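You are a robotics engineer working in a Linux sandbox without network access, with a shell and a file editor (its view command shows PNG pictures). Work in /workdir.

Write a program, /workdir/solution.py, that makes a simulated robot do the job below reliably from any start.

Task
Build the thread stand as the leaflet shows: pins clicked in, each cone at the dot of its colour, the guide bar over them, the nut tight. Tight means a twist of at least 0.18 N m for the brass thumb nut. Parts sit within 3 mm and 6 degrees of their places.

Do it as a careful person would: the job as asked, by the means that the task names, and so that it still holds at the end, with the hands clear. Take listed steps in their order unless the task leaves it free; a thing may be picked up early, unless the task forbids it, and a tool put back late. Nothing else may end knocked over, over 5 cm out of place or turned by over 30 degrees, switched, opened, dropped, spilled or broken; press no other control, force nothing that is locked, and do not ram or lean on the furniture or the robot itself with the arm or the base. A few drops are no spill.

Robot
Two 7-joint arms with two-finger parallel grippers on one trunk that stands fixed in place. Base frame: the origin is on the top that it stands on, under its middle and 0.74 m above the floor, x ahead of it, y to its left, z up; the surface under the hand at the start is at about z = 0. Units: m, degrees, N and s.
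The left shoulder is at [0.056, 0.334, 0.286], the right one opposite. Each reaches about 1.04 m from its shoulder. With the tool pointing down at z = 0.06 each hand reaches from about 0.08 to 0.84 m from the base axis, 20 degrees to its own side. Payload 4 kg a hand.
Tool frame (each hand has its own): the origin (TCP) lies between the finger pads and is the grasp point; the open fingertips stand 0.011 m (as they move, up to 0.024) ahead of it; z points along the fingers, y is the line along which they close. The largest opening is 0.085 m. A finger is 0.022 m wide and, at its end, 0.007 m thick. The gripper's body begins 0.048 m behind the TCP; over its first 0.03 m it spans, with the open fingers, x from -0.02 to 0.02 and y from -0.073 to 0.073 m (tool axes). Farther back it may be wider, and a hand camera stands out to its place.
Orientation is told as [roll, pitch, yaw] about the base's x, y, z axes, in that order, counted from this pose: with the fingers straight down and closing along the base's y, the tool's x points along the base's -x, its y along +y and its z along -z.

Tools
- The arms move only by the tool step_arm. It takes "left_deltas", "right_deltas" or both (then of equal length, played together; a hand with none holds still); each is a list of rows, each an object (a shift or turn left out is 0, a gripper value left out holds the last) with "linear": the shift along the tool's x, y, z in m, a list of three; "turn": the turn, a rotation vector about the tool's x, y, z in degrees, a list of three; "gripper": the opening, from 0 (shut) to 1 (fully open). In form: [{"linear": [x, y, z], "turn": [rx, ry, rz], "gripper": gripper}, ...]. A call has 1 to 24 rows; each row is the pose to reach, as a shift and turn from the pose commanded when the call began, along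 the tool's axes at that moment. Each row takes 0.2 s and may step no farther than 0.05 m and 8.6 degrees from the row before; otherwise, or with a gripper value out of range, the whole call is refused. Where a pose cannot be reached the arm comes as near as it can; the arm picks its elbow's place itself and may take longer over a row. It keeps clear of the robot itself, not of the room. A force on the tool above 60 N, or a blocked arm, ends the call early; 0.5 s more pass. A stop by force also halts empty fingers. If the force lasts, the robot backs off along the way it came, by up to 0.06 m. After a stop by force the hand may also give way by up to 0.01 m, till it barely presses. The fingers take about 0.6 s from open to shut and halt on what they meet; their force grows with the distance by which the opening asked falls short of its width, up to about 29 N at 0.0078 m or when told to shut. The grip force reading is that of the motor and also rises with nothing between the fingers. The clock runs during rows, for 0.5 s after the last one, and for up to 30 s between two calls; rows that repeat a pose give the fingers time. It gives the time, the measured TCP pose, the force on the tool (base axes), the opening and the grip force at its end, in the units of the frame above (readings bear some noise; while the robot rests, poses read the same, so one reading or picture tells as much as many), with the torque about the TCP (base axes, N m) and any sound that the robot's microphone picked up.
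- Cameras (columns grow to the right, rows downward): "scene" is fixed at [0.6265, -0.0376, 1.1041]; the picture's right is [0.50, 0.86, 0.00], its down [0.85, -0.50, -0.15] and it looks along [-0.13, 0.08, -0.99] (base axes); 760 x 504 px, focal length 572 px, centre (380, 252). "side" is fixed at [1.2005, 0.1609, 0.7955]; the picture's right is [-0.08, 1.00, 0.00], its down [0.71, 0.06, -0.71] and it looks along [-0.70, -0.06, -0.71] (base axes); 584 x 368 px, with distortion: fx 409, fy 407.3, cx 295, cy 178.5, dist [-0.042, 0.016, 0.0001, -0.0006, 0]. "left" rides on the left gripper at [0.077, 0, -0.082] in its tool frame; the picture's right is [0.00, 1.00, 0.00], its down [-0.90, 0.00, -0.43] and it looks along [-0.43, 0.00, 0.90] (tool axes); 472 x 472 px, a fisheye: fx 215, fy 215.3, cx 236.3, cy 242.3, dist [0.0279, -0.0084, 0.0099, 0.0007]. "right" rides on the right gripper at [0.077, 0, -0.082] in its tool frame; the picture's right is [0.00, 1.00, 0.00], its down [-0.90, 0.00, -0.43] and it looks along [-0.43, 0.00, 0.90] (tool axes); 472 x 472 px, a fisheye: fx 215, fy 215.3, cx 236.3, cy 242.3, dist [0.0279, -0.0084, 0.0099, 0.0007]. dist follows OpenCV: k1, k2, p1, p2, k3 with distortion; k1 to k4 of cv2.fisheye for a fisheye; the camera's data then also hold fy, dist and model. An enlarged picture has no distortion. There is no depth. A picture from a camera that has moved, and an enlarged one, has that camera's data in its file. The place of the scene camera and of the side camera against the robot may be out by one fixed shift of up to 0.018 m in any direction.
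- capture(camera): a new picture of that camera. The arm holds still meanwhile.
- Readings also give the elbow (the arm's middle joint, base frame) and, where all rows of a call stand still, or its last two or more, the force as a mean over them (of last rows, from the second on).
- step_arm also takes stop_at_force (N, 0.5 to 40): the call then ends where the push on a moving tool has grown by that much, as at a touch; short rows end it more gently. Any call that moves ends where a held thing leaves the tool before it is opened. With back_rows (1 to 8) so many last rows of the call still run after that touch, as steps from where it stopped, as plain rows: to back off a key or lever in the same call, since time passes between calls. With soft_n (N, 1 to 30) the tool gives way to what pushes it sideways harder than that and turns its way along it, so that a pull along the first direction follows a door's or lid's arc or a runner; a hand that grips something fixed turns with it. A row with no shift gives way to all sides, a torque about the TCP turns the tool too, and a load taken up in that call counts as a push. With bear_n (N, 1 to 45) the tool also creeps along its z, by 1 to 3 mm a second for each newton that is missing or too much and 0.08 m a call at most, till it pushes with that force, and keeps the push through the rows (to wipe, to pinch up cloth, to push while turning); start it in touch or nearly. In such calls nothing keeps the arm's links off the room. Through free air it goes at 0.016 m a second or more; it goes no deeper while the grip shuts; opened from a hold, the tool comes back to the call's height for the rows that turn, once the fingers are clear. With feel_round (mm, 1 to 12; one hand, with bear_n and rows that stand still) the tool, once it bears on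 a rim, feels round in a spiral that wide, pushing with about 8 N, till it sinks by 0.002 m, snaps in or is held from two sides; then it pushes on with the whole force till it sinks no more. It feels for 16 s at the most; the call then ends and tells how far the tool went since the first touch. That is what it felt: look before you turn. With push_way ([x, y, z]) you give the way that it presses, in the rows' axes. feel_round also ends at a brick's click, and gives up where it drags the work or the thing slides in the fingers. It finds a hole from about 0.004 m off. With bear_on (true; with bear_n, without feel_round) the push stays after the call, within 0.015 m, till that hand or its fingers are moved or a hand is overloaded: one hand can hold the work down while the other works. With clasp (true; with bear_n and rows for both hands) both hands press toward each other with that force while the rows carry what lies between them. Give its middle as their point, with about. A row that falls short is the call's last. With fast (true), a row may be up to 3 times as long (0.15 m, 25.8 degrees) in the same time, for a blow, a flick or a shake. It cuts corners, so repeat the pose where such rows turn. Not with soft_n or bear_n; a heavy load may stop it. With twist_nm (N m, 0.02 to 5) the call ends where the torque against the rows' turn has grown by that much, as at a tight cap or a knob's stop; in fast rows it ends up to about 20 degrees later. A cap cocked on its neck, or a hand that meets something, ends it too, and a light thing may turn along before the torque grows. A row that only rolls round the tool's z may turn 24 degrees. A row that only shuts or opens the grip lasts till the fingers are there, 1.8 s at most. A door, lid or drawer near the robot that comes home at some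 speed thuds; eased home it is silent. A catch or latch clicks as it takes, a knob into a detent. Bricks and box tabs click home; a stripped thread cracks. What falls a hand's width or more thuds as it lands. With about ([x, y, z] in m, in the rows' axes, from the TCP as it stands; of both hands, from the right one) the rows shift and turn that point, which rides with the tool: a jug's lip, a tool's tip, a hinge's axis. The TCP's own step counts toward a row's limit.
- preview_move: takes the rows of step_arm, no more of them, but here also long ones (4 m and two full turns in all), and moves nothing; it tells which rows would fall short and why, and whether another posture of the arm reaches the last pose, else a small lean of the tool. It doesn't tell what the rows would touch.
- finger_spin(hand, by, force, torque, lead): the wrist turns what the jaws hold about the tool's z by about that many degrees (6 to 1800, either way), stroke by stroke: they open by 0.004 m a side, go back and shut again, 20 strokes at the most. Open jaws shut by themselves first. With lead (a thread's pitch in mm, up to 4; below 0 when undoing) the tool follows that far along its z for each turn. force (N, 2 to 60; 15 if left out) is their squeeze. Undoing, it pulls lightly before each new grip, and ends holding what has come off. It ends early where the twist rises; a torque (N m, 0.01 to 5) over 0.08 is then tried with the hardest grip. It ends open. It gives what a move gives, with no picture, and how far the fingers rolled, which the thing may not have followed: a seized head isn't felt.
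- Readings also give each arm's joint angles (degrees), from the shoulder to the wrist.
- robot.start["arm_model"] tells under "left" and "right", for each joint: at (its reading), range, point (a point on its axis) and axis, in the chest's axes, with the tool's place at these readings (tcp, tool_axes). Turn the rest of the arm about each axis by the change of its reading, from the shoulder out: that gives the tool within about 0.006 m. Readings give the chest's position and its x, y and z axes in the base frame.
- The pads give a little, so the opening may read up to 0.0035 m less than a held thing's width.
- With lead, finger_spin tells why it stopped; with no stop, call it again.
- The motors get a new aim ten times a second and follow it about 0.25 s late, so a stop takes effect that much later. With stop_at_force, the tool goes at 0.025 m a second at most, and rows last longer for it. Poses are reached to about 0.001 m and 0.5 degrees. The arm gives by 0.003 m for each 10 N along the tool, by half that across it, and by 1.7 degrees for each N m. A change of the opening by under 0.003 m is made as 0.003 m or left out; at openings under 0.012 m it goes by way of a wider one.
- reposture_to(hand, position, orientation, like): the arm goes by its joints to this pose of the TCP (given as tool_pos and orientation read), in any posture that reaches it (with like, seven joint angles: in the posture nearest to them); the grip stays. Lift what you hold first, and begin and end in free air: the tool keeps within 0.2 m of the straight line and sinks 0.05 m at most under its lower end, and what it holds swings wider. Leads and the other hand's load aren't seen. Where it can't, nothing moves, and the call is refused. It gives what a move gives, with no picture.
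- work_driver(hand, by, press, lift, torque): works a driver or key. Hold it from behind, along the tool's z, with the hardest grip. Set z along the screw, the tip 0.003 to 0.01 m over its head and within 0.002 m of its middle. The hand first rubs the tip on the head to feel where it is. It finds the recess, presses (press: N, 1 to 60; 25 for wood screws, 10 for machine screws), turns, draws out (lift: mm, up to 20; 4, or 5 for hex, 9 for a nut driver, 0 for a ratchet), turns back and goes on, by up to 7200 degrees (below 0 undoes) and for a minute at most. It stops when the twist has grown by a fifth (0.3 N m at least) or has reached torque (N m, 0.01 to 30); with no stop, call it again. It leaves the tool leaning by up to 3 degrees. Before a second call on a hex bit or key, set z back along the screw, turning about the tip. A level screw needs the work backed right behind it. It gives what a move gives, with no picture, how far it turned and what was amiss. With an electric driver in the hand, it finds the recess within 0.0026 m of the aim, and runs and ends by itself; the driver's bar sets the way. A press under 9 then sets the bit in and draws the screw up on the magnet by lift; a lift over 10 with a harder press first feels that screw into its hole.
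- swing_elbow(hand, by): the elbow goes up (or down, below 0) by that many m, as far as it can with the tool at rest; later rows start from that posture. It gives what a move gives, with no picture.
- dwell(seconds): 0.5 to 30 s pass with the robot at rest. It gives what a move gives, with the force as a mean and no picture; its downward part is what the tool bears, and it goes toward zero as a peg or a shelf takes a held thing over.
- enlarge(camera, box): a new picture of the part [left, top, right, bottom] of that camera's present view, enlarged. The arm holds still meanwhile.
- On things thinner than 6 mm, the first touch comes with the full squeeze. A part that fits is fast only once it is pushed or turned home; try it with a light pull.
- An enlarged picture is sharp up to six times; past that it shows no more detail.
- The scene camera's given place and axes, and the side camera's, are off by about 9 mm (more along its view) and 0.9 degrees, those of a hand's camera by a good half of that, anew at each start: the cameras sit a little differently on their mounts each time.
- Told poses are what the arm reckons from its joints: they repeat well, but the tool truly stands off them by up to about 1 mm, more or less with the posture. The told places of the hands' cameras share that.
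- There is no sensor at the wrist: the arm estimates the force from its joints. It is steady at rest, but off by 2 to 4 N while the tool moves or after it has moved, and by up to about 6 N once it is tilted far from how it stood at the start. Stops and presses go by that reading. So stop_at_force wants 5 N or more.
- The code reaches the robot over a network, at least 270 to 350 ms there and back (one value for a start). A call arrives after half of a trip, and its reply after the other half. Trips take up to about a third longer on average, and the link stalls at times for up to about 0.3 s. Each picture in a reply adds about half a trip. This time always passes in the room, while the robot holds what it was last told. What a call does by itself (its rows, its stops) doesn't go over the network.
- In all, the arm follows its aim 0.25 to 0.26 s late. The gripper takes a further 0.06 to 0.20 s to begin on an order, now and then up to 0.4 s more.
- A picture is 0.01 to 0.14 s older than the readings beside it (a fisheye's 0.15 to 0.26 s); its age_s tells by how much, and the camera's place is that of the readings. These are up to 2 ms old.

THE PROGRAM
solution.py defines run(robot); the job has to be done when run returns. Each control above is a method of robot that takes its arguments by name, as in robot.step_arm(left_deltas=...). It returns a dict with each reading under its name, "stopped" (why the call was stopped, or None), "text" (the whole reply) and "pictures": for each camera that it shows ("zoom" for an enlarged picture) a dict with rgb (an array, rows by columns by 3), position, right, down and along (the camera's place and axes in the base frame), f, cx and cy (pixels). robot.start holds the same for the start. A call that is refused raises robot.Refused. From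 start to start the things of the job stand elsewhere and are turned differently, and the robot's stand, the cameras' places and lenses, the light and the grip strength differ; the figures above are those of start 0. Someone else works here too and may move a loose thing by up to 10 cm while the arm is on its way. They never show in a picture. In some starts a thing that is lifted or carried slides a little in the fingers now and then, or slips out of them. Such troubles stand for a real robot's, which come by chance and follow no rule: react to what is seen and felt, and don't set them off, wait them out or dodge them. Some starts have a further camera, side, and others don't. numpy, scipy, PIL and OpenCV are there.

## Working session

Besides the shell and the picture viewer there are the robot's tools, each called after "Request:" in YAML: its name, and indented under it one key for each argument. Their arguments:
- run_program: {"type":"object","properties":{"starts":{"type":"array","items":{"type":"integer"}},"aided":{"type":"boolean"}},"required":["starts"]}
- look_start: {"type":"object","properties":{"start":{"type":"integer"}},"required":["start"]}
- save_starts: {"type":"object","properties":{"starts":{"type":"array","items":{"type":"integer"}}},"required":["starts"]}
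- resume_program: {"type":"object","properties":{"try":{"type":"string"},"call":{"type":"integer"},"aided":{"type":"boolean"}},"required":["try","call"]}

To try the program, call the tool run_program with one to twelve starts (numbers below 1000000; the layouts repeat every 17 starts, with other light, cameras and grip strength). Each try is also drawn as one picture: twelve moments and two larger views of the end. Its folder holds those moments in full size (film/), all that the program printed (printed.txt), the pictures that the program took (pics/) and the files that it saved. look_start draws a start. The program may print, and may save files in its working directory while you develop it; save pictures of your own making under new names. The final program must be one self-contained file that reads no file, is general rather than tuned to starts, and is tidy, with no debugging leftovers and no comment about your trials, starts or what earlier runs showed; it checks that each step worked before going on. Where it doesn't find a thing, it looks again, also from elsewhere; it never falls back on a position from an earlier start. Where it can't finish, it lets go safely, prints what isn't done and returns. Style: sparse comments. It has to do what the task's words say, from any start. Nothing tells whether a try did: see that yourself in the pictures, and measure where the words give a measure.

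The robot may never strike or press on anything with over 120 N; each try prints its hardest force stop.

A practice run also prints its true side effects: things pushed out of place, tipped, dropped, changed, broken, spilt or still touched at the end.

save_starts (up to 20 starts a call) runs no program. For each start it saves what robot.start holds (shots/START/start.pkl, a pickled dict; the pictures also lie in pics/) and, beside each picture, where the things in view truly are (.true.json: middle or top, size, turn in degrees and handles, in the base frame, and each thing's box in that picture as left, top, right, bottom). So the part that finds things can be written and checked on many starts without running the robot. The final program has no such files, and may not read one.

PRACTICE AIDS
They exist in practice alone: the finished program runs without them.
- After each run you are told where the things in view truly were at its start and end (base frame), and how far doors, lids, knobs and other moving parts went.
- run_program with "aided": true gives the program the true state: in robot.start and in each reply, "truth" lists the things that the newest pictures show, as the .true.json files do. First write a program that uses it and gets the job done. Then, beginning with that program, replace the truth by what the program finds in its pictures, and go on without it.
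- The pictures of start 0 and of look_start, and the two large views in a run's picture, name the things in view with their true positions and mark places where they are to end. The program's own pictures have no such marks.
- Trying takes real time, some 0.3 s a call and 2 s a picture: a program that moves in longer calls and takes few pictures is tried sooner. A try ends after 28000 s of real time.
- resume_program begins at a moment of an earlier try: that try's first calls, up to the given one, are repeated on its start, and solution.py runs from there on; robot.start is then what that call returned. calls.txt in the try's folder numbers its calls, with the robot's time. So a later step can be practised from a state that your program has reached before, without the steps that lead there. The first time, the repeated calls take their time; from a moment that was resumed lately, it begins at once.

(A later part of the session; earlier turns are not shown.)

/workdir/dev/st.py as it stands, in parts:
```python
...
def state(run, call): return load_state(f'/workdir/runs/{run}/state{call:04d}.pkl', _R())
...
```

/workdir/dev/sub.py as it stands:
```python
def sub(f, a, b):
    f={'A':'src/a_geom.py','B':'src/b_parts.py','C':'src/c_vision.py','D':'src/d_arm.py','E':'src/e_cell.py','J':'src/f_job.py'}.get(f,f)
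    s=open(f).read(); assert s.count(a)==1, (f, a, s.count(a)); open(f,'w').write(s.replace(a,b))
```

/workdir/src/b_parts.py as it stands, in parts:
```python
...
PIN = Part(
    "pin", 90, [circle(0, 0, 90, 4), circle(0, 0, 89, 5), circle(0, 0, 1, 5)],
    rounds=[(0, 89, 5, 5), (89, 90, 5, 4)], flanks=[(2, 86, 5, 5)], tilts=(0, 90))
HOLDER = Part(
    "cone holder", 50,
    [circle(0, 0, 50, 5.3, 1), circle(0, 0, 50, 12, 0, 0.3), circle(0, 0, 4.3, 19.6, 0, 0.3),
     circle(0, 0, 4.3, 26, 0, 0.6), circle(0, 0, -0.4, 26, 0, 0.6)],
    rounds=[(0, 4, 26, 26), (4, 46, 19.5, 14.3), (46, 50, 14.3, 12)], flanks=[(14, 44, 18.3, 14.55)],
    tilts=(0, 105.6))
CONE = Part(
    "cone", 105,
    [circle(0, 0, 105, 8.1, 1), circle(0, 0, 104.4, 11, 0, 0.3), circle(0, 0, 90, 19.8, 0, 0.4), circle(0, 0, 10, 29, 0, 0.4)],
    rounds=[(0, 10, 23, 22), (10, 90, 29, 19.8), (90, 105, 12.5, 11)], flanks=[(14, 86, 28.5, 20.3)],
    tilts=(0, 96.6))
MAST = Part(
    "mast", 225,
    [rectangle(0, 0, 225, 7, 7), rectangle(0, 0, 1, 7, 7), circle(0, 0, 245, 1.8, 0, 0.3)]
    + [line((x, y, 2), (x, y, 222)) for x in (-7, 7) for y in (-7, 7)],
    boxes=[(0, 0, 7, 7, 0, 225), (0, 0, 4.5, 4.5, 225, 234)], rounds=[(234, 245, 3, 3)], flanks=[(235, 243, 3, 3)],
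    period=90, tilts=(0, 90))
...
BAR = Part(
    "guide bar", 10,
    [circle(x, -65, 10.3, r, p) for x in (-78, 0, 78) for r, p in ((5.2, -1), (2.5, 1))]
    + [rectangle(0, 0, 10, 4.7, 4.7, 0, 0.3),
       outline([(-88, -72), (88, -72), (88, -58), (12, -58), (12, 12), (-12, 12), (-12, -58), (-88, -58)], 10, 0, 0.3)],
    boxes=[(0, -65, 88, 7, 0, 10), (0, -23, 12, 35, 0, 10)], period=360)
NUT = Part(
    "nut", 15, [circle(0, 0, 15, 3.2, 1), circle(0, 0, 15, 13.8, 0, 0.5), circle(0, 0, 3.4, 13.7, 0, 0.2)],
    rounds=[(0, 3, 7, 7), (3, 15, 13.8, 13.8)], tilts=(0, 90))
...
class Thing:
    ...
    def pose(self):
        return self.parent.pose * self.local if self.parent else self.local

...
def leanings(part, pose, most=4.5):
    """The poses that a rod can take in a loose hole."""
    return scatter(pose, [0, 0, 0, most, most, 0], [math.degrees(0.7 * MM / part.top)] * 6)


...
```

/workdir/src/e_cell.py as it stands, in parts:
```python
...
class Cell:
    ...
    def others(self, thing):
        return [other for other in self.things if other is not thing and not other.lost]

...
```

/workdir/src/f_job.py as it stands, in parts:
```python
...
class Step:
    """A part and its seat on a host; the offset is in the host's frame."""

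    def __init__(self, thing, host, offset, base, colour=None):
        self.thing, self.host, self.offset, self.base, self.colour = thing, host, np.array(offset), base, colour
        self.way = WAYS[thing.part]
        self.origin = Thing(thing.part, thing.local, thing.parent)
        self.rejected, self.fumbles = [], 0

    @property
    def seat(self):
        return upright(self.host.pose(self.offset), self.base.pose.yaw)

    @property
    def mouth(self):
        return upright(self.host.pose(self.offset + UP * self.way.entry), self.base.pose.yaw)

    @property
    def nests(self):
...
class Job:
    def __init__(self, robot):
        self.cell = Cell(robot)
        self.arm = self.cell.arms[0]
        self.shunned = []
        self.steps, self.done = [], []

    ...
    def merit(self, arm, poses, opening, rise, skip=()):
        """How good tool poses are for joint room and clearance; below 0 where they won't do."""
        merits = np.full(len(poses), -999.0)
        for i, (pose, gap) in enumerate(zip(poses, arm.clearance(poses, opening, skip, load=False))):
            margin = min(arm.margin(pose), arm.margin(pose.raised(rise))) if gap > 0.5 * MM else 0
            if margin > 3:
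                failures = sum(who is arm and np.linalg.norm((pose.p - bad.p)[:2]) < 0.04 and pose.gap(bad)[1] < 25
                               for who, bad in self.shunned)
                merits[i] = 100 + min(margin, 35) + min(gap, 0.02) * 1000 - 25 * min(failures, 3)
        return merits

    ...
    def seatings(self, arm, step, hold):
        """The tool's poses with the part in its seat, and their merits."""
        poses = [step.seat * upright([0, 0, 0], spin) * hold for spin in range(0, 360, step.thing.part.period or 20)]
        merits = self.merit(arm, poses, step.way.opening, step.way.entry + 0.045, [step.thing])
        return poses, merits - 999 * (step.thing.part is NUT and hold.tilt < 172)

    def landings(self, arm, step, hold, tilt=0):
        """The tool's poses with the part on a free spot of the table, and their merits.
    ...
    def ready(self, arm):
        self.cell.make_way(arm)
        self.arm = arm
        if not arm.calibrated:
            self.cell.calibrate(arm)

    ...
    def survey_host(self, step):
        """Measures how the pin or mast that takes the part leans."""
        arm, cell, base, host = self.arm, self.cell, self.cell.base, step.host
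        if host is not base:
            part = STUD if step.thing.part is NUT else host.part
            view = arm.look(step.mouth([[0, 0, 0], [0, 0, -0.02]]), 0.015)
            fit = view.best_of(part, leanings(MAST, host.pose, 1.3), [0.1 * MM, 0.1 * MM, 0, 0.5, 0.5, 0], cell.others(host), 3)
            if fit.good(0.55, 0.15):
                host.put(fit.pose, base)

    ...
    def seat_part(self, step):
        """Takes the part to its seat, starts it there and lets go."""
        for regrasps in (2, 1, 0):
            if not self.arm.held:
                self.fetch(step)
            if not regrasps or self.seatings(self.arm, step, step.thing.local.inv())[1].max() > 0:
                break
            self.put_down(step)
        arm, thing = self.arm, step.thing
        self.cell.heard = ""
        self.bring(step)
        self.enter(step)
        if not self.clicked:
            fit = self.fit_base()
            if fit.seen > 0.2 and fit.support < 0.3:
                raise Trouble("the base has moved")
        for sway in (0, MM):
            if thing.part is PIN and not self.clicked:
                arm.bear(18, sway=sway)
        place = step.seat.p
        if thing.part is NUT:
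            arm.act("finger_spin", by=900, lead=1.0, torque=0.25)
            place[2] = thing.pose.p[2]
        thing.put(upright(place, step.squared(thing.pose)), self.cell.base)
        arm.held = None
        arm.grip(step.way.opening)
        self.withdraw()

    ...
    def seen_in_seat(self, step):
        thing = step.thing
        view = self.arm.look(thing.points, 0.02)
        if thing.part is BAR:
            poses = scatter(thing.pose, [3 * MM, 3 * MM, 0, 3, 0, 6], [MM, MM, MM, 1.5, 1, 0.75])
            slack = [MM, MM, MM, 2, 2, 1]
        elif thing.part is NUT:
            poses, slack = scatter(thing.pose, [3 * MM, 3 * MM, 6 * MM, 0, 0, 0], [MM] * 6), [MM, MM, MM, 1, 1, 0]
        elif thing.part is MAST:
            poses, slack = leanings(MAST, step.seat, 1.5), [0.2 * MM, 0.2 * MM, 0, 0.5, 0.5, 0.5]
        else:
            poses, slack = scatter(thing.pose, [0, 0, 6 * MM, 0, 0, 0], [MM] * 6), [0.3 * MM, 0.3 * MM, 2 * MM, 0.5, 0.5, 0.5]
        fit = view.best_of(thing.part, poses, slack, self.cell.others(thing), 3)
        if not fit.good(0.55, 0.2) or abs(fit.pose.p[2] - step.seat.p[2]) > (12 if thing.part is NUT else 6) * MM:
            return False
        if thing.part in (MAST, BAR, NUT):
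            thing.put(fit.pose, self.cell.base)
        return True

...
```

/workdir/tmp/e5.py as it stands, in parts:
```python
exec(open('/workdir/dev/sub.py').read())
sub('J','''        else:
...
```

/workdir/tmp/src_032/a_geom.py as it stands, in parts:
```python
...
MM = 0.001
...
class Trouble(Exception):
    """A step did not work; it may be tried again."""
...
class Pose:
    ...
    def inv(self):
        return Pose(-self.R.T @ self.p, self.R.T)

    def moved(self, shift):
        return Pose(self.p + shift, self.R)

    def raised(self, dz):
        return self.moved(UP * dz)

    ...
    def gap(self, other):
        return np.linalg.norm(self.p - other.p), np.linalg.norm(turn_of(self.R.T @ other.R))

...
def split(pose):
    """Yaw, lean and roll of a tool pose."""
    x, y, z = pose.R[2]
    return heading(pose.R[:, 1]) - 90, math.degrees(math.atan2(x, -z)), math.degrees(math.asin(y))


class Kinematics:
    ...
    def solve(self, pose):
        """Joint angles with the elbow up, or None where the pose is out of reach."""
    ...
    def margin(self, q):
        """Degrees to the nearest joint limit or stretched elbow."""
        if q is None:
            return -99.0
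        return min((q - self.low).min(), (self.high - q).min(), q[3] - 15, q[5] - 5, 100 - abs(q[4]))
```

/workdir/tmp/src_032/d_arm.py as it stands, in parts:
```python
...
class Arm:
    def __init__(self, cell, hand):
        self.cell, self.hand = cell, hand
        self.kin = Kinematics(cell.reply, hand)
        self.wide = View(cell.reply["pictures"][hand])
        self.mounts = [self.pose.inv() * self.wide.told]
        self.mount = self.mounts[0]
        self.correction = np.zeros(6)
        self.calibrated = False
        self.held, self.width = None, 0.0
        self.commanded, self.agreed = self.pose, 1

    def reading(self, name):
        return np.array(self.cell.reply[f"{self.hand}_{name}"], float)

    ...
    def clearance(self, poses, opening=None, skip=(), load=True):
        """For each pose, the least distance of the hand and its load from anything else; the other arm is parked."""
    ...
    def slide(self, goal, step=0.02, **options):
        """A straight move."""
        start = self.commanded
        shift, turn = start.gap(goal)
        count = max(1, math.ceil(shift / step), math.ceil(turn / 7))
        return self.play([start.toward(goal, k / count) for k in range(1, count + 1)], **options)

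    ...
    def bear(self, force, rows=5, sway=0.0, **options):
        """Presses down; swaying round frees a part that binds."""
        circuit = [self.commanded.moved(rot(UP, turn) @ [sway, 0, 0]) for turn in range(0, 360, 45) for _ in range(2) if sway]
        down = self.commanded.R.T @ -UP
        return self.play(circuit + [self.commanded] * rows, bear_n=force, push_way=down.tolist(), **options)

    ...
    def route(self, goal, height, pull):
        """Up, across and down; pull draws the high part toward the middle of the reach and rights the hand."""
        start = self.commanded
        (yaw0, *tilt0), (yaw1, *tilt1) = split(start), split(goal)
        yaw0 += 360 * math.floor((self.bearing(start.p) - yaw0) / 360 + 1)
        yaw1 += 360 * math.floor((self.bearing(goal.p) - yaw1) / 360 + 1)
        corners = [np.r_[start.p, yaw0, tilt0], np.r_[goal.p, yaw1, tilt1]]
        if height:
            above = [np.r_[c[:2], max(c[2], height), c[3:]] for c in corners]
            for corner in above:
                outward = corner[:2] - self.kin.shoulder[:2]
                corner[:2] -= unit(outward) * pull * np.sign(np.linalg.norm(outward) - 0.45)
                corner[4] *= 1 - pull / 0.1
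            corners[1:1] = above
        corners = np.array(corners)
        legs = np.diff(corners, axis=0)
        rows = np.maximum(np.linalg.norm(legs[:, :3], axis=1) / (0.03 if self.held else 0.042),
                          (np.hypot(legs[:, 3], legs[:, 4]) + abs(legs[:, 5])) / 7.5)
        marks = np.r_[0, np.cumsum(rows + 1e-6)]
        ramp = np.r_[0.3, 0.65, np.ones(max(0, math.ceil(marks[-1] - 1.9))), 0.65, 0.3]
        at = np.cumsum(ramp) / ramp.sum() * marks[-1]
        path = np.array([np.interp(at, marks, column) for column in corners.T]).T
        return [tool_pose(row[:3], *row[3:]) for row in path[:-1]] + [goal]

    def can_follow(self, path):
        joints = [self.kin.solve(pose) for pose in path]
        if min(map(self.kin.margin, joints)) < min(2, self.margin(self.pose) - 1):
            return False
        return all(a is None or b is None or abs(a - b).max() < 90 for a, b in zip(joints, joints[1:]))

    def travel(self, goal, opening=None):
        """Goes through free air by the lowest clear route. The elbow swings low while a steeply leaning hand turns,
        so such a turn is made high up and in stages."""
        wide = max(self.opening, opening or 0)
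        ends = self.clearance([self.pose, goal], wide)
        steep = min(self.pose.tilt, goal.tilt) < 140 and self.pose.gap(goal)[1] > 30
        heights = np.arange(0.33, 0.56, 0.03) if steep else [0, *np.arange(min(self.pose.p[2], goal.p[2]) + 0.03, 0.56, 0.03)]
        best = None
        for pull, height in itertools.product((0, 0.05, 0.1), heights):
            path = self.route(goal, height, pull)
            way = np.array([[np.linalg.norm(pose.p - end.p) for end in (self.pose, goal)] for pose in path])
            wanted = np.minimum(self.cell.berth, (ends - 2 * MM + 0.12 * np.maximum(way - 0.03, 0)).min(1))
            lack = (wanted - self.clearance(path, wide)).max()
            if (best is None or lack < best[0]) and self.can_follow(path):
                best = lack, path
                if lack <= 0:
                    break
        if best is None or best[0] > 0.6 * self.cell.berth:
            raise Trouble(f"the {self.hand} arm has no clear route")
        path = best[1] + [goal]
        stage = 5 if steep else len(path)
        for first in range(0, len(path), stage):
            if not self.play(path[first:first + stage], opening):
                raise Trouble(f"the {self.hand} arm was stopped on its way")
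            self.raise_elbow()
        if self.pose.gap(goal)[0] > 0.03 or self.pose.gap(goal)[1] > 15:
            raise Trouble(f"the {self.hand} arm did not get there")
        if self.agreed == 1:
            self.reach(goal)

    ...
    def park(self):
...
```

```bash
cd /workdir && sed -n '/== mount cone holder/,$p' runs/036_start50/log.txt | awk '/== mount cone holder/{n++} n>=2' | cut -c1-190 | head -90; ls runs/036_start50/*.pkl | tr '\n' ' '
```

```text
132 309s == mount cone holder
132 309s   plan left [-220.   12.    0.] hold [-220.   12.    0.] [ 0.  0. 38.] [748.5  202.78   0.  ]
  c 133 step_arm l 19  [0.748, 0.2033, 0.1169] [-0.1, 11.8, 140.0] F [-0.1, -3.7, -1.1] Tz 0.07 o 0.0576 0 q 5 56 -7 53 0 61 32 
134 315s     refind cone holder [-1.58 -1.89  0.  ] tilt 0 dz 0.7 sup 0.85 seen 0.77 
  c 135 step_arm l 1  [0.7475, 0.2011, 0.1035] [-0.2, 11.9, 140.0] F [2.1, -2.0, 0.9] Tz 0.05 o 0.0576 0 q 5 57 -7 54 0 59 32 
  c 136 step_arm l 14 {'stop_at_force': 10} [0.7469, 0.2006, 0.0373] [-0.1, 11.8, 140.0] F [-0.1, -2.2, 3.1] Tz 0.16 o 0.0576 0 q 5 61 -7 57 0 52 32 
137 320s     fetch fit cone holder [ 0.31 -0.    0.53] [-0.04  0.01 -0.  ] sup 0.82 seen 0.77
  c 138 step_arm l 2  [0.7471, 0.2006, 0.0378] [-0.1, 11.9, 140.0] F [-0.1, -2.3, 3.3] Tz 0.16 o 0.034 35 q 5 61 -7 57 0 52 32 
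  c 139 step_arm l 3  [0.7466, 0.2008, 0.0684] [-0.1, 11.9, 140.0] F [0.7, -1.9, 0.5] Tz 0.01 o 0.034 35 q 5 59 -7 56 0 55 32 
  c 140 step_arm l 24  [0.662, 0.1378, 0.1657] [0.3, 12.2, -167.2] F [1.5, -1.2, 2.0] Tz 0.02 o 0.0076 2 q 27 43 12 71 -2 56 -31 ['heard: thud', 'stopped in row 12 (left hand): the held thin
140 328s !! TROUBLE in bring the cone holder slipped out of the fingers
140 328s -> recover cone holder
  c 141 step_arm l 2  [0.6619, 0.1377, 0.1657] [0.3, 12.2, -167.2] F [0.2, -0.5, 1.7] Tz 0.05 o 0.058 0 q 27 43 12 71 -2 56 -31 
  c 142 step_arm l 5  [0.6626, 0.1381, 0.2457] [0.3, 12.2, -167.2] F [1.3, -3.6, 1.8] Tz 0.13 o 0.058 0 q 26 40 12 62 -2 68 -30 
142 331s -> seek cone holder 
  c 143 step_arm l 14  [0.6572, 0.1493, 0.385] [0.0, 22.2, 112.4] F [1.5, -1.8, -0.6] Tz 0.03 o 0.0848 0 q 1 37 -15 46 -9 86 55 
144 335s     finds best_of cone holder [-0.01  0.01  3.  ] [-0. -0.  0.] sup 0.02 seen 0.7
144 335s     spot cone holder  nothing
144 335s     spot cone holder [650.38 154.96  26.14] tilt 106 dz 0.9 sup 0.9 seen 0.58 
144 335s   at cone holder [650.38 154.96  26.14] 0 tilt 106
144 335s   plan left [ -0. -21.   0.] hold [-180.   85.    0.] [-11.38   0.    27.06] [650.38 154.96  26.14]
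  c 145 step_arm l 20  [0.6206, 0.1549, 0.1098] [0.2, -20.4, -0.5] F [0.6, -2.1, 1.7] Tz 0.12 o 0.058 0 q 8 40 -21 95 40 33 127 
  c 146 swing_elb l 0 {'by': 0.3} [0.621, 0.1554, 0.1098] [0.2, -20.4, -0.4] F [0.1, -4.2, 2.4] Tz 0.09 o 0.058 0 q 15 39 -10 96 27 30 137 ['left hand out of reach, approached as far as the 
  c 147 step_arm l 1  [0.621, 0.1552, 0.1096] [-0.2, -21.0, -0.3] F [-0.3, -3.6, 3.0] Tz 0.12 o 0.058 0 q 15 38 -9 96 28 28 137 
148 373s     refind cone holder [ 0.31 -0.16  0.  ] tilt 106 dz -1.7 sup 0.71 seen 0.79 
  c 149 step_arm l 1  [0.622, 0.1537, 0.0951] [0.1, -20.4, -0.1] F [-1.1, -2.2, 2.0] Tz 0.21 o 0.058 0 q 16 40 -9 96 28 28 136 
  c 150 step_arm l 14 {'stop_at_force': 10} [0.6216, 0.155, 0.0292] [0.1, -20.4, -0.1] F [-1.4, -2.5, 1.4] Tz 0.18 o 0.058 0 q 19 47 -4 98 32 19 131 
  c 151 step_arm l 2  [0.6219, 0.155, 0.0298] [0.1, -20.4, -0.1] F [-1.5, -2.5, 1.4] Tz 0.18 o 0.034 35 q 19 46 -4 98 32 19 131 
  c 152 step_arm l 3  [0.6218, 0.1555, 0.0599] [0.0, -20.6, 0.0] F [-0.8, -1.8, 1.8] Tz 0.21 o 0.0228 0 q 18 43 -5 98 29 22 134 ['stopped in row 3 (left hand): the held thing left the tool']
152 382s !! TROUBLE in fetch the cone holder slipped out of the fingers
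152 382s -> recover cone holder
  c 153 step_arm l 2  [0.6217, 0.1556, 0.0598] [0.0, -20.6, -0.1] F [-0.9, -1.8, 1.9] Tz 0.23 o 0.058 0 q 18 43 -5 98 29 22 134 
  c 154 step_arm l 4  [0.6218, 0.1551, 0.1398] [0.0, -20.6, 0.0] F [0.6, -0.4, -1.0] Tz -0.02 o 0.058 0 q 14 36 -12 94 26 34 138 
154 386s -> seek cone holder 
  c 155 step_arm l 20  [0.6217, 0.168, 0.3849] [0.2, 22.0, 113.0] F [1.4, -2.2, 0.5] Tz -0.04 o 0.0853 0 q 6 29 -1 57 -19 83 62 
156 391s     finds best_of cone holder [-2.15 -0.57 -3.  ] [-0.  0. -0.] sup 0.01 seen 0.51
156 391s     spot cone holder  nothing
156 391s     spot cone holder [661.27 152.88  26.14] tilt 106 dz -0.1 sup 0.93 seen 0.59 
156 391s   at cone holder [661.27 152.88  26.14] -6 tilt 106
156 391s   plan right [-186.   51.    0.] hold [  0. -55.   0.] [-12.64   0.    40.25] [661.27 152.88  26.14]
  c 157 step_arm l 7  [0.588, 0.1775, 0.4202] [-0.2, 0.1, 113.1] F [0.1, -0.5, 0.2] Tz -0.08 o 0.0853 0 q 18 37 5 33 -3 110 52 
  c 158 reposture l 0  [0.2893, 0.6572, 0.4399] [0.0, -0.2, -125.1] F [2.9, -1.8, 0.7] Tz -0.06 o 0.0853 0 q -54 12 2 68 0 100 1 
158 409s -> calibrate right
  c 159 step_arm r 21  [0.4995, 0.0474, 0.2895] [0.1, 0.0, -139.5] F [0.8, 0.3, 0.9] Tz -0.23 o 0.0853 0 q 25 44 -39 52 26 91 -15 
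  c 160 swing_elb r 0 {'by': 0.3} [0.4999, 0.0476, 0.2894] [0.1, 0.0, -139.5] F [1.1, 0.0, 1.2] Tz -0.18 o 0.0853 0 q 34 40 -16 53 11 88 -6 ['right hand out of reach, approached as far as th
  c 161 step_arm r 1  [0.5007, 0.0469, 0.2903] [0.1, 0.1, -139.6] F [1.0, -0.1, 1.4] Tz -0.27 o 0.0853 0 q 34 40 -16 53 11 88 -6 
162 417s     calibrate base [ 0.05  2.47 -1.05] tilt 0 dz 8.8 sup 0.93 seen 0.66 
162 417s     calibrate fit base [ 0.04  0.02 -0.02] [ 0.06 -0.12  0.  ] sup 0.93 seen 0.66
  c 163 step_arm r 18  [0.5004, 0.0469, 0.2906] [0.1, 0.3, -29.1] F [0.3, 0.3, 0.0] Tz -0.21 o 0.0853 0 q 25 44 -39 52 25 91 96 
  c 164 swing_elb r 0 {'by': 0.3} [0.5005, 0.0474, 0.2899] [0.1, 0.3, -29.2] F [0.4, -0.2, 0.3] Tz -0.17 o 0.0853 0 q 33 40 -18 52 11 88 104 ['right hand out of reach, approached as far as t
  c 165 step_arm r 1  [0.5006, 0.047, 0.2897] [-0.4, 0.0, -29.2] F [0.2, 0.0, 0.6] Tz -0.16 o 0.0853 0 q 33 41 -18 52 12 89 104 
166 426s     calibrate base [-5.51 -5.23  0.  ] tilt 0 dz 9.6 sup 0.86 seen 0.66 
166 426s     calibrate fit base [ 0.02  0.02 -0.04] [ 0.06 -0.05  0.  ] sup 0.87 seen 0.66
  c 167 step_arm r 6  [0.5006, 0.047, 0.1852] [0.1, -0.4, -19.6] F [0.9, -0.1, 0.0] Tz -0.12 o 0.0853 0 q 32 44 -18 67 13 71 111 
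168 429s     calibrate base [ 3.1  -2.29  0.  ] tilt 0 dz 9.5 sup 0.78 seen 0.61 
168 429s     calibrate fit base [-0.04 -0.01  0.07] [0.02 0.03 0.01] sup 0.78 seen 0.61
  c 169 step_arm r 20  [0.5011, 0.047, 0.185] [-0.2, -0.1, -139.6] F [0.8, 1.3, 1.9] Tz -0.24 o 0.0853 0 q 46 42 10 67 -8 71 5 
170 435s     calibrate base [5.92 5.78 0.  ] tilt 0 dz 8.8 sup 0.89 seen 0.66 
170 435s     calibrate fit base [0.02 0.02 0.01] [ 0.03 -0.08  0.  ] sup 0.89 seen 0.66
  c 171 step_arm r 20  [0.5004, 0.0474, 0.1851] [-0.2, -0.2, 100.5] F [-0.4, -0.2, -0.7] Tz -0.18 o 0.0853 0 q 59 45 38 68 -27 75 -102 
  c 172 swing_elb r 0 {'by': 0.3} [0.5004, 0.0482, 0.1858] [-0.3, -0.2, 100.6] F [-0.7, -1.2, -0.3] Tz -0.25 o 0.0853 0 q 51 43 21 68 -15 72 -110 ['right hand out of reach, approached as far
  c 173 step_arm r 1  [0.5009, 0.0463, 0.184] [0.3, 0.4, 100.5] F [-0.4, -0.4, -0.5] Tz -0.18 o 0.0853 0 q 51 43 22 67 -15 73 -110 
  c 174 step_arm r 1  [0.5006, 0.0476, 0.1849] [-0.2, -0.2, 100.6] F [0.5, -1.3, -0.7] Tz -0.19 o 0.0853 0 q 51 43 21 68 -15 72 -110 
175 445s     calibrate base [ 2.22 -6.38  0.  ] tilt 0 dz 8.8 sup 0.76 seen 0.61 
175 445s     calibrate fit base [-0.1  -0.16  0.36] [-0.19  0.16 -0.  ] sup 0.76 seen 0.61
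  c 176 step_arm r 6  [0.5002, 0.0465, 0.291] [0.0, -0.3, 110.6] F [-0.2, 0.1, -0.1] Tz -0.32 o 0.0853 0 q 49 39 20 54 -13 89 -102 
177 448s     calibrate base [0.24 2.65 0.  ] tilt 0 dz 8.3 sup 0.83 seen 0.68 
177 448s     calibrate fit base [-0.09 -0.09  0.27] [-0.15  0.24  0.01] sup 0.81 seen 0.69
  c 178 step_arm r 10  [0.4593, 0.0387, 0.2462] [-0.3, 21.9, 150.7] F [1.3, 0.3, 1.3] Tz -0.02 o 0.0853 0 q 66 32 19 79 13 66 -84 
179 452s     calibrate base [-0.48  6.82  0.  ] tilt 0 dz 10.2 sup 0.84 seen 0.68 
179 452s     calibrate fit base [-0.06 -0.06  0.18] [-0.11  0.07 -0.01] sup 0.84 seen 0.68
  c 180 step_arm r 9  [0.5558, 0.1089, 0.246] [0.0, 21.9, -169.5] F [1.8, -0.6, 0.7] Tz -0.11 o 0.0853 0 q 50 39 5 66 11 58 -41 
181 455s     calibrate base [-4.15 -0.52  0.  ] tilt 0 dz 10.2 sup 0.8 seen 0.68 
181 455s     calibrate fit base [0.02 0.01 0.01] [ 0.02 -0.06  0.  ] sup 0.8 seen 0.68
181 455s   calibrated [ 5.21  0.55 10.34] [ 0.03 -0.47 -0.1 ] [533.05  74.68   0.03] 131.753 {('red', 'yellow', 'black'), ('red', 'yellow', 'blue')}
  c 182 step_arm r 5  [0.5828, 0.1303, 0.3301] [0.3, 34.1, -176.1] F [1.1, -1.1, 2.8] Tz -0.04 o 0.0584 0 q 58 38 12 58 19 61 -52 
  c 183 step_arm r 5  [0.6192, 0.1578, 0.2294] [-0.2, 50.6, 174.3] F [0.8, -0.2, 2.4] Tz -0.07 o 0.058 0 q 71 51 27 67 34 44 -83 
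  c 184 swing_elb r 0 {'by': 0.3} [0.6195, 0.1568, 0.2295] [-0.1, 50.6, 174.2] F [0.7, 0.2, 2.7] Tz -0.2 o 0.0584 0 q 66 50 18 66 43 47 -88 ['right hand out of reach, approached as far as th
  c 185 step_arm r 5  [0.6195, 0.157, 0.1072] [-0.1, 50.6, 174.3] F [0.7, -0.9, 3.7] Tz -0.06 o 0.0584 0 q 69 60 23 71 45 37 -100 
  c 186 swing_elb r 0 {'by': 0.3} [0.6198, 0.1572, 0.1073] [-0.2, 50.6, 174.2] F [0.7, -1.5, 3.8] Tz -0.03 o 0.0584 0 q 64 59 14 71 56 41 -106 ['right hand out of reach, approached as far as
  c 187 step_arm r 1  [0.6183, 0.157, 0.1076] [0.6, 50.7, 174.9] F [1.3, -0.8, 3.3] Tz 0.01 o 0.0584 0 q 65 59 14 71 56 41 -106 
188 467s     refind cone holder [ 0.   -1.75  0.  ] tilt 106 dz 0.2 sup 0.7 seen 0.61 
  c 189 step_arm r 1  [0.6195, 0.1553, 0.0925] [-0.2, 50.6, 174.3] F [0.4, -1.2, 3.2] Tz 0.08 o 0.0584 0 q 65 60 15 72 56 40 -108 
  c 190 step_arm r 14 {'stop_at_force': 10} [0.6196, 0.1554, 0.0279] [-0.1, 50.6, 174.3] F [0.7, -1.1, 2.8] Tz 0.13 o 0.058 0 q 66 67 18 71 58 36 -114 
  c 191 step_arm r 2  [0.6195, 0.1551, 0.027] [-0.2, 50.5, 174.3] F [0.7, -1.3, 2.9] Tz 0.13 o 0.0328 35 q 66 67 18 71 58 36 -114 
  c 192 step_arm r 3  [0.6193, 0.1545, 0.0571] [-0.1, 50.5, 174.2] F [0.5, -2.3, 3.3] Tz -0.07 o 0.0328 35 q 66 64 17 71 57 37 -111 
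193 476s     gauge fit cone holder [-0.03 -0.19 -0.53] [ 0.11  0.88 -0.09] sup 0.73 seen 0.54
193 476s     gauge best_of cone holder [-0.21 -0.2   0.01] [ 0.09  0.63 -0.1 ] sup 0.72 seen 0.53
193 476s -> put_down cone holder
193 476s !! TROUBLE in put_down the right arm has no clear route
runs/036_start50/state0026.pkl runs/036_start50/state0049.pkl runs/036_start50/state0078.pkl runs/036_start50/state0107.pkl runs/036_start50/state0132.pkl runs/036_start50/state0140.pkl runs/036_start50/state0152.pkl runs/036_start50/state0193.pkl runs/036_start50/state0194.pkl runs/036_start50/state0195.pkl runs/036_start50/state0196.pkl runs/036_start50/state0197.pkl 
```

View /workdir/runs/036_start50/film.png

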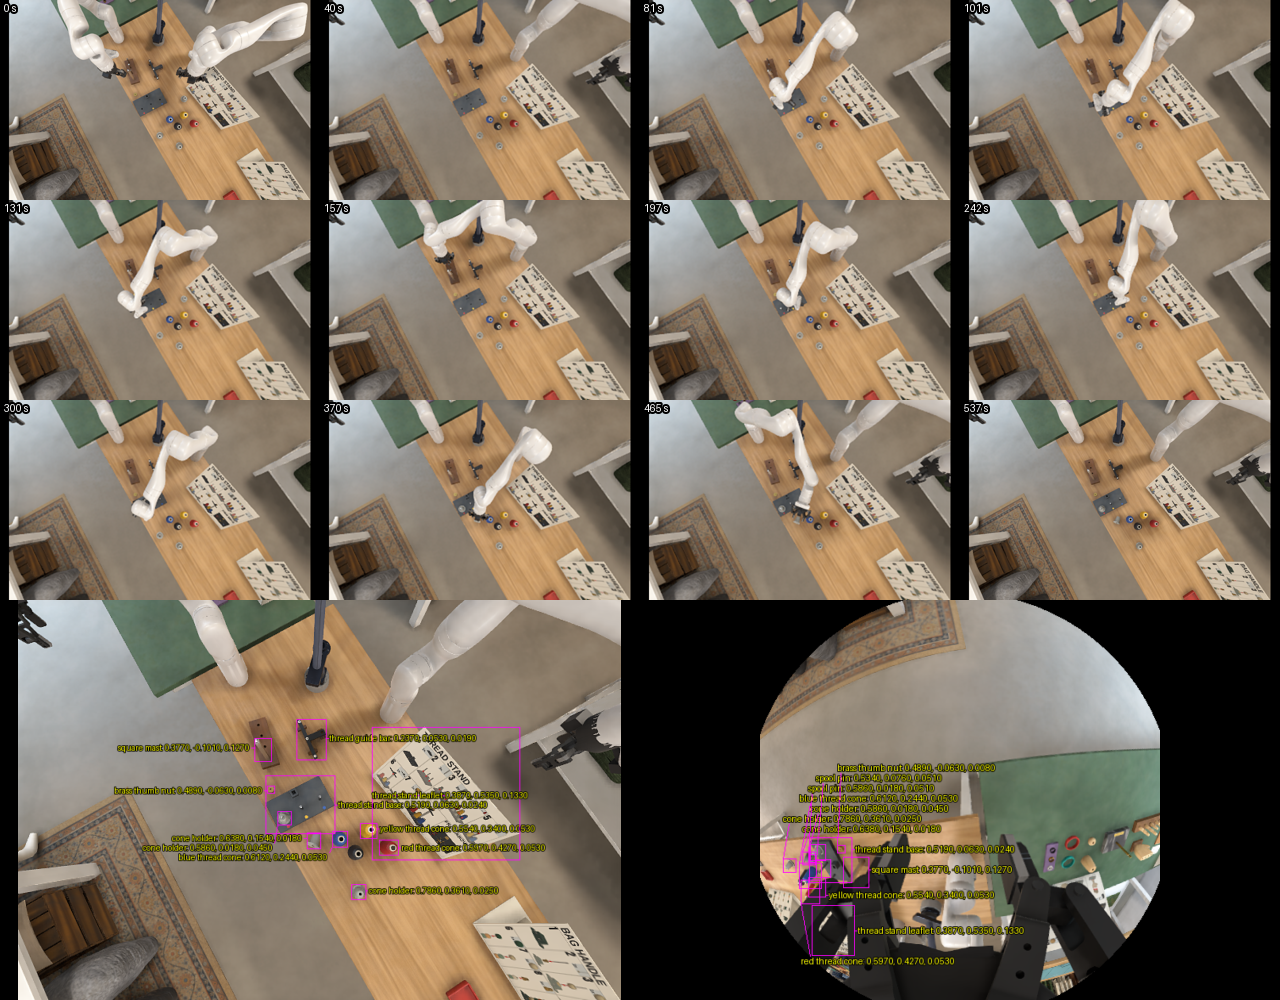

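```bash
cd /workdir && cat > tmp/s1.py <<'EOF'
exec(open('dev/st.py').read())
job=state('036_start50',193); step=job.steps[0]; th=step.thing; cell=job.cell; arm=job.arm
print(arm.pose.p, split(arm.pose), arm.kin.solve(arm.pose), arm.margin(arm.pose))
print('seat',job.seatings(arm,step,th.local.inv())[1].max())
poses,merits=job.landings(arm,step,th.local.inv(),0)
order=np.argsort(-merits)[:12]
for i in order:
    goal=poses[i].raised(0.045)
    print(round(merits[i],1),goal.p/MM,np.round(split(goal)),arm.kin.solve(goal).round())
goal=poses[order[0]].raised(0.045)
for pull in (0,.05,.1):
  for h in (0.2,0.25,0.33,0.39):
    path=arm.route(goal,h,pull); J=[arm.kin.solve(p) for p in path]
    m=[round(arm.kin.margin(q)) for q in J]; k=int(np.argmin(m))
    print(pull,h,min(m),None if J[k] is None else J[k].round(),np.round(split(path[k])),round(arm.clearance(path).min()/MM),arm.can_follow(path))
print(arm.kin.low,arm.kin.high)
EOF
python3 tmp/s1.py
```

```text
[0.62 0.15 0.06] (-185.72283750996112, 50.50004283158146, -0.06360780280012253) [  57.67   63.46    0.     70.89   72.85   47.34 -117.76] 27.149261126680415
seat -999.0
151.4 [480.78 288.16  85.29] [-240.  -54.   -0.] [ 36.  72.   0.  46. -60.  68. -69.]
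151.3 [373.49   5.1   85.29] [-30. -54.  -0.] [ 78.  52.   0. 102.  58.  67.  28.]
147.2 [348.03   9.73  85.29] [-60. -54.  -0.] [74. 60.  0. 77. 36. 88. 30.]
146.2 [491.87 268.82  85.29] [  0. -54.  -0.] [73. 65.  0. 64. 68. 58. 63.]
146.0 [643.49 125.1   85.29] [-30. -54.  -0.] [58. 74.  0. 42. 58. 75. 70.]
146.0 [360.78 138.16  85.29] [-240.  -54.   -0.] [ 31.  53.   0.  97. -70.  58. -36.]
145.4 [318.03 -20.27  85.29] [-60. -54.  -0.] [76. 57.  0. 86. 35. 84. 25.]
145.1 [330.78 138.16  85.29] [-240.  -54.   -0.] [ 32.  51.   0. 102. -74.  56. -32.]
145.0 [378.03   9.73  85.29] [-60. -54.  -0.] [71. 61.  0. 74. 38. 88. 32.]
145.0 [408.03   9.73  85.29] [-60. -54.  -0.] [68. 62.  0. 71. 40. 89. 35.]
141.9 [378.03  39.73  85.29] [-60. -54.  -0.] [72. 64.  0. 66. 37. 93. 35.]
140.9 [684.53 196.42  85.29] [-270.  -54.   -0.] [ 24.  73.   0.  44. -63.  55. -79.]
0 0.2 -99 None [-203.   18.   -0.] 18 False
0 0.25 -99 None [-201.   21.   -0.] 18 False
0 0.33 -99 None [-198.   27.   -0.] 18 False
0 0.39 -99 None [-194.   34.   -0.] 18 False
0.05 0.2 4 [ 48.  64.   0.  19.  -4.  97. -84.] [-216.   -4.   -0.] 20 True
0.05 0.25 -99 None [-208.    4.   -0.] 20 False
0.05 0.33 -99 None [-200.   12.   -0.] 19 False
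0.05 0.39 -99 None [-189.   22.   -0.] 19 False
0.1 0.2 29 [  55.   52.    0.   44.    0.   84. -111.] [-236.    0.   -0.] 19 True
0.1 0.25 21 [  54.   52.    0.   36.    0.   92. -109.] [-235.    0.   -0.] 20 True
0.1 0.33 -99 None [-225.    0.   -0.] 20 False
0.1 0.39 -99 None [-186.    3.   -0.] 20 False
[-175. -126. -175.    2. -175. -117. -175.] [175. 126. 175. 145. 175. 117. 175.]
```

```bash
cd /workdir && python3 - <<'EOF'
import re,glob,numpy as np
for f in sorted(glob.glob('runs/03[26]*/log.txt')):
    t=open(f).read()
    Q=np.array([[int(x) for x in m[1].split()] for m in re.finditer(r' q ((?:-?\d+ ){7})',t)])
    print(f[5:16],'q1',Q[:,0].min(),Q[:,0].max(),'q2',Q[:,1].min(),'|q3|',abs(Q[:,2]).max(), 'n>60',(abs(Q[:,2])>60).sum(),'|q7|',abs(Q[:,6]).max(), 'limit msgs', t.count('fell short'), t.count('TROUBLE'))
EOF
grep -n "shunned" src/*.py; grep -v "^  c " runs/036_start52/log.txt | sed -n '/mount guide/,/mount nut/p' | cut -c1-170; sed -n '/mount guide/,/TROUBLE/p' runs/036_start52/log.txt | tail -16 | cut -c1-260
```

```text
032_start33 q1 -56 58 q2 12 |q3| 80 n>60 1 |q7| 172 limit msgs 0 0
032_start34 q1 -55 73 q2 -3 |q3| 89 n>60 4 |q7| 154 limit msgs 0 0
032_start35 q1 -55 65 q2 3 |q3| 57 n>60 0 |q7| 155 limit msgs 0 0
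032_start36 q1 -57 38 q2 -22 |q3| 81 n>60 1 |q7| 148 limit msgs 0 1
032_start37 q1 -56 75 q2 7 |q3| 96 n>60 11 |q7| 176 limit msgs 0 0
032_start38 q1 -56 82 q2 -22 |q3| 59 n>60 0 |q7| 152 limit msgs 0 0
032_start39 q1 -56 76 q2 1 |q3| 93 n>60 3 |q7| 176 limit msgs 0 1
032_start40 q1 -55 75 q2 12 |q3| 84 n>60 2 |q7| 175 limit msgs 0 2
032_start41 q1 -55 67 q2 4 |q3| 101 n>60 3 |q7| 175 limit msgs 0 0
032_start42 q1 -54 133 q2 -36 |q3| 94 n>60 3 |q7| 176 limit msgs 0 0
032_start43 q1 -56 121 q2 -32 |q3| 92 n>60 5 |q7| 176 limit msgs 0 0
032_start44 q1 -55 61 q2 -1 |q3| 62 n>60 1 |q7| 150 limit msgs 0 9
036_start45 q1 -56 81 q2 0 |q3| 73 n>60 2 |q7| 152 limit msgs 0 0
036_start46 q1 -56 81 q2 2 |q3| 60 n>60 0 |q7| 158 limit msgs 0 0
036_start47 q1 -123 81 q2 -46 |q3| 164 n>60 20 |q7| 158 limit msgs 0 0
036_start48 q1 -56 76 q2 -22 |q3| 74 n>60 1 |q7| 155 limit msgs 0 0
036_start49 q1 -175 63 q2 -50 |q3| 173 n>60 78 |q7| 169 limit msgs 0 9
036_start50 q1 -55 122 q2 -31 |q3| 68 n>60 1 |q7| 138 limit msgs 0 10
036_start51 q1 -56 118 q2 -35 |q3| 73 n>60 2 |q7| 154 limit msgs 0 1
036_start52 q1 -58 65 q2 2 |q3| 98 n>60 1 |q7| 156 limit msgs 0 1
036_start53 q1 -56 95 q2 -3 |q3| 68 n>60 1 |q7| 156 limit msgs 0 1
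036_start54 q1 -57 81 q2 5 |q3| 76 n>60 3 |q7| 176 limit msgs 0 0
036_start55 q1 -55 66 q2 -3 |q3| 59 n>60 0 |q7| 159 limit msgs 0 0
036_start56 q1 -57 176 q2 -52 |q3| 163 n>60 65 |q7| 151 limit msgs 0 9
src/f_job.py:90:        self.shunned = []
src/f_job.py:104:                               for who, bad in self.shunned)
src/f_job.py:210:            self.shunned.append((arm, arm.pose))
src/f_job.py:592:        self.shunned.append((arm, arm.pose))
src/f_job.py:603:        self.shunned, self.cell.mirages, self.cell.heard = [], [], ""
272 546s == mount guide bar
272 546s   plan left [-206.    0.    0.] hold [90.  0.  0.] [ 0.  -8.  25.8] [203.4  -59.01  14.  ]
274 551s     refind guide bar [-2.22  2.24  0.  ] tilt 0 dz 0.9 sup 0.97 seen 1.0 
277 556s     fetch fit guide bar [-0.39 -0.34  0.22] [-0.29 -0.43 -0.02] sup 0.96 seen 1.0
281 565s     gauge fit guide bar [-0.16 -0.33 -0.  ] [ 0.06 -0.08 -0.05] sup 0.96 seen 0.41
281 565s     gauge best_of guide bar [-0.16 -0.33 -0.  ] [ 0.06 -0.08 -0.05] sup 0.96 seen 0.41
282 565s     fit_base fit base [ 0.32  0.2  -0.01] [ 0.    0.   -0.01] sup 0.93 seen 0.47
283 565s     survey_host best_of mast [ 0.01 -0.02  0.  ] [ 0.06 -0.14  0.  ] sup 0.91 seen 0.41
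293 632s !! TROUBLE in enter the guide bar jammed
293 632s -> recover guide bar
297 636s     gauge fit guide bar [ 0.5  -0.17 -0.77] [0.34 1.75 0.  ] sup 0.78 seen 0.41
297 636s     gauge best_of guide bar [-0.19 -0.07  0.08] [0.26 4.35 0.04] sup 0.94 seen 0.41
297 636s   SLID 5.658
298 636s     fit_base fit base [ 0.24  0.12 -0.09] [ 0.    0.   -0.01] sup 0.93 seen 0.47
299 636s     survey_host best_of mast [-0.    0.01 -0.  ] [-0.    0.01 -0.  ] sup 0.91 seen 0.41
304 648s   entered [ 0.34 -0.56 -0.62] 0.3 F [ 2.2 -1.   3.2]
305 648s     fit_base fit base [-0.32 -0.28  0.13] [-0.   -0.   -0.01] sup 0.96 seen 0.46
308 651s     seen_in_seat best_of guide bar [ 2.65 -0.47 -0.32] [ 0.35  3.46 -0.01] sup 0.94 seen 0.99
308 651s   errors [ 0.04 -1.64 -1.24] -0.006
308 651s == mount nut
  c 280 step_arm l 22  [0.3575, 0.1846, 0.3317] [-0.3, -0.4, 174.1] F [0.5, -1.1, -1.4] Tz -0.02 o 0.0239 43 q 34 3 9 99 0 79 -19 
281 565s     gauge fit guide bar [-0.16 -0.33 -0.  ] [ 0.06 -0.08 -0.05] sup 0.96 seen 0.41
281 565s     gauge best_of guide bar [-0.16 -0.33 -0.  ] [ 0.06 -0.08 -0.05] sup 0.96 seen 0.41
282 565s     fit_base fit base [ 0.32  0.2  -0.01] [ 0.    0.   -0.01] sup 0.93 seen 0.47
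283 565s     survey_host best_of mast [ 0.01 -0.02  0.  ] [ 0.06 -0.14  0.  ] sup 0.91 seen 0.41
  c 284 step_arm l 3  [0.3528, 0.1369, 0.3219] [-0.3, -0.4, 174.0] F [0.4, -0.6, -0.7] Tz -0.02 o 0.0239 43 q 38 6 5 97 0 77 -26 
  c 285 step_arm l 5 {'stop_at_force': 10} [0.3523, 0.1377, 0.2992] [-0.3, -0.5, 174.1] F [1.0, -1.7, -1.8] Tz 0.13 o 0.0239 43 q 38 7 5 100 -1 73 -26 
  c 286 step_arm l 2 {'stop_at_force': 9} [0.3526, 0.1376, 0.2943] [0.1, -0.8, 174.1] F [1.1, -1.3, -1.7] Tz 0.01 o 0.0239 43 q 37 8 5 101 -1 72 -26 
  c 287 step_arm l 6 {'stop_at_force': 9} [0.3525, 0.1375, 0.287] [0.1, -0.9, 174.1] F [0.6, -1.2, -2.3] Tz -0.06 o 0.0239 43 q 37 8 5 102 -1 71 -26 
  c 288 step_arm l 5 {'stop_at_force': 10} [0.3534, 0.1373, 0.2789] [0.1, -0.8, 174.1] F [0.5, -0.5, -1.2] Tz 0.1 o 0.0239 43 q 37 8 5 103 -1 70 -26 ['stopped in row 5 (left hand): FORCE']
  c 289 step_arm l 3 {'bear_n': 10, 'feel_round': 3} [0.3555, 0.138, 0.2791] [0.5, -0.6, 173.0] F [-0.1, 0.2, 8.3] Tz -0.08 o 0.0239 43 q 36 8 4 103 -1 69 -24 ['the left tool went since the first touch: [0.0025, 0.0015, 0.0001]']
  c 290 step_arm l 3 {'stop_at_force': 10} [0.3556, 0.1381, 0.2791] [0.3, -0.6, 174.1] F [1.3, 0.1, -0.7] Tz 0.03 o 0.0239 43 q 36 8 4 103 -1 69 -26 ['stopped in row 3 (left hand): FORCE']
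  c 291 step_arm l 3 {'bear_n': 10, 'feel_round': 3} [0.3569, 0.1367, 0.279] [0.2, -0.5, 173.1] F [-0.3, 0.2, 7.8] Tz -0.07 o 0.0239 43 q 35 8 3 103 -1 69 -25 ['the left tool went since the first touch: [0.0015, -0.0021, 0.0]']
  c 292 step_arm l 3 {'stop_at_force': 10} [0.357, 0.1366, 0.279] [0.2, -0.6, 174.1] F [-0.1, -0.1, -1.2] Tz -0.07 o 0.0239 43 q 35 9 3 102 -1 69 -26 ['stopped in row 3 (left hand): FORCE']
  c 293 step_arm l 3 {'bear_n': 10, 'feel_round': 3} [0.3594, 0.1344, 0.2793] [0.0, -0.8, 174.7] F [-3.2, 1.4, 7.4] Tz -0.01 o 0.0239 43 q 34 9 2 102 -1 70 -27 ['the left tool went since the first touch: [0.0022, -0.0021, 0.0]']
293 632s !! TROUBLE in enter the guide bar jammed
```

```bash
cd /workdir && python3 - <<'EOF'
exec(open('dev/sub.py').read())
sub('D','''        self.commanded, self.agreed = self.pose, 1

    def reading''','''        self.commanded, self.agreed = self.pose, 1
        self.shunned = []

    def reading''')
sub('D','corner[4] *= 1 - pull / 0.1','corner[4] *= max(0, 1 - pull / 0.1)')
sub('D','''        heights = np.arange(0.33, 0.56, 0.03) if steep else [0, *np.arange(min(self.pose.p[2], goal.p[2]) + 0.03, 0.56, 0.03)]
        best = None
        for pull, height in itertools.product((0, 0.05, 0.1), heights):
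''','''        lowest = min(self.pose.p[2], goal.p[2]) + 0.03
        heights = np.arange(0.33, 0.56, 0.03) if steep else [0, *np.arange(lowest, 0.56, 0.03)]
        best = None
        for pull, height in itertools.product((0, 0.05, 0.1, 0.15, 0.2), heights):
''')
sub('D','''            raise Trouble(f"the {self.hand} arm has no clear route")''','''            self.shunned.append(goal)
            raise Trouble(f"the {self.hand} arm has no clear route")''')
sub('D','''    @property
    def park_pose(self):''','''    def unwind(self):
        """Passing close to the shoulder can leave the upper arm twisted round; parking undoes that."""
        if not self.held and abs(self.reading("joint angles")[2]) > 110:
            self.park()

    @property
    def park_pose(self):''')
sub('J','''        self.shunned = []
        self.steps''','''        self.steps''')
sub('J','''                failures = sum(who is arm and np.linalg.norm((pose.p - bad.p)[:2]) < 0.04 and pose.gap(bad)[1] < 25
                               for who, bad in self.shunned)
''','''                failures = sum(np.linalg.norm((pose.p - bad.p)[:2]) < 0.04 and pose.gap(bad)[1] < 25 for bad in arm.shunned)
''')
sub('J','''            self.shunned.append((arm, arm.pose))
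            cell.seek''','''            arm.shunned.append(arm.pose)
            cell.seek''')
sub('J','''        self.shunned.append((arm, arm.pose))
        if not arm.held:''','''        arm.shunned.append(arm.pose)
        if not arm.held:''')
sub('J','''        self.shunned, self.cell.mirages, self.cell.heard = [], [], ""
''','''        self.cell.mirages, self.cell.heard = [], ""
        for arm in self.cell.arms:
            arm.shunned = []
''')
sub('J','''        self.arm = arm
        if not arm.calibrated:''','''        self.arm = arm
        arm.unwind()
        if not arm.calibrated:''')
sub('J','''leanings(MAST, host.pose, 1.3), [0.1 * MM, 0.1 * MM, 0, 0.5, 0.5, 0], cell.others(host), 3)''',
'''leanings(host.part, host.pose, 3 if part is PIN else 1.3), [0.1 * MM, 0.1 * MM, 0, 0.5, 0.5, 0], cell.others(host), 3)''')
sub('J','''        elif thing.part is MAST:
            poses, slack = leanings(MAST, step.seat, 1.5), [0.2 * MM, 0.2 * MM, 0, 0.5, 0.5, 0.5]
''','''        elif thing.part is MAST:
            poses, slack = leanings(MAST, step.seat, 1.5), [0.2 * MM, 0.2 * MM, 0, 0.5, 0.5, 0.5]
        elif thing.part is PIN:
            poses, slack = leanings(PIN, step.seat, 3), [0.2 * MM, 0.2 * MM, MM, 0.5, 0.5, 0]
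''')
sub('J','''        if thing.part in (MAST, BAR, NUT):
            thing.put''','''        if thing.part not in (HOLDER, CONE):
            thing.put''')
sub('J','''                arm.bear(18, sway=sway)
        place = step.seat.p
''','''                arm.bear(18, sway=sway)
        place = step.seat.p
        if thing.part is PIN:
            arm.slide(arm.commanded.moved((place - thing.pose(step.way.grip)) * [1, 1, 0]))
''')
EOF
grep -n "def seat" -A8 src/f_job.py | head -30
```

```text
60:    def seat(self):
61-        return upright(self.host.pose(self.offset), self.base.pose.yaw)
62-
63-    @property
64-    def mouth(self):
65-        return upright(self.host.pose(self.offset + UP * self.way.entry), self.base.pose.yaw)
66-
67-    @property
68-    def nests(self):
--
74:    def seated(self):
75-        return self.thing.parent is self.base
76-
77-    def squared(self, pose):
78-        """The yaw nearest to a pose's in which the part fits its seat."""
79-        period = self.thing.part.period
80-        return pose.yaw - wrap(pose.yaw - self.seat.yaw, period) if period else pose.yaw
81-
82-    def __str__(self):
--
109:    def seatings(self, arm, step, hold):
110-        """The tool's poses with the part in its seat, and their merits."""
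111-        poses = [step.seat * upright([0, 0, 0], spin) * hold for spin in range(0, 360, step.thing.part.period or 20)]
112-        merits = self.merit(arm, poses, step.way.opening, step.way.entry + 0.045, [step.thing])
113-        return poses, merits - 999 * (step.thing.part is NUT and hold.tilt < 172)
114-
115-    def landings(self, arm, step, hold, tilt=0):
116-        """The tool's poses with the part on a free spot of the table, and their merits.
117-        A part is laid down only so that it can be taken again and stood up."""
--
```

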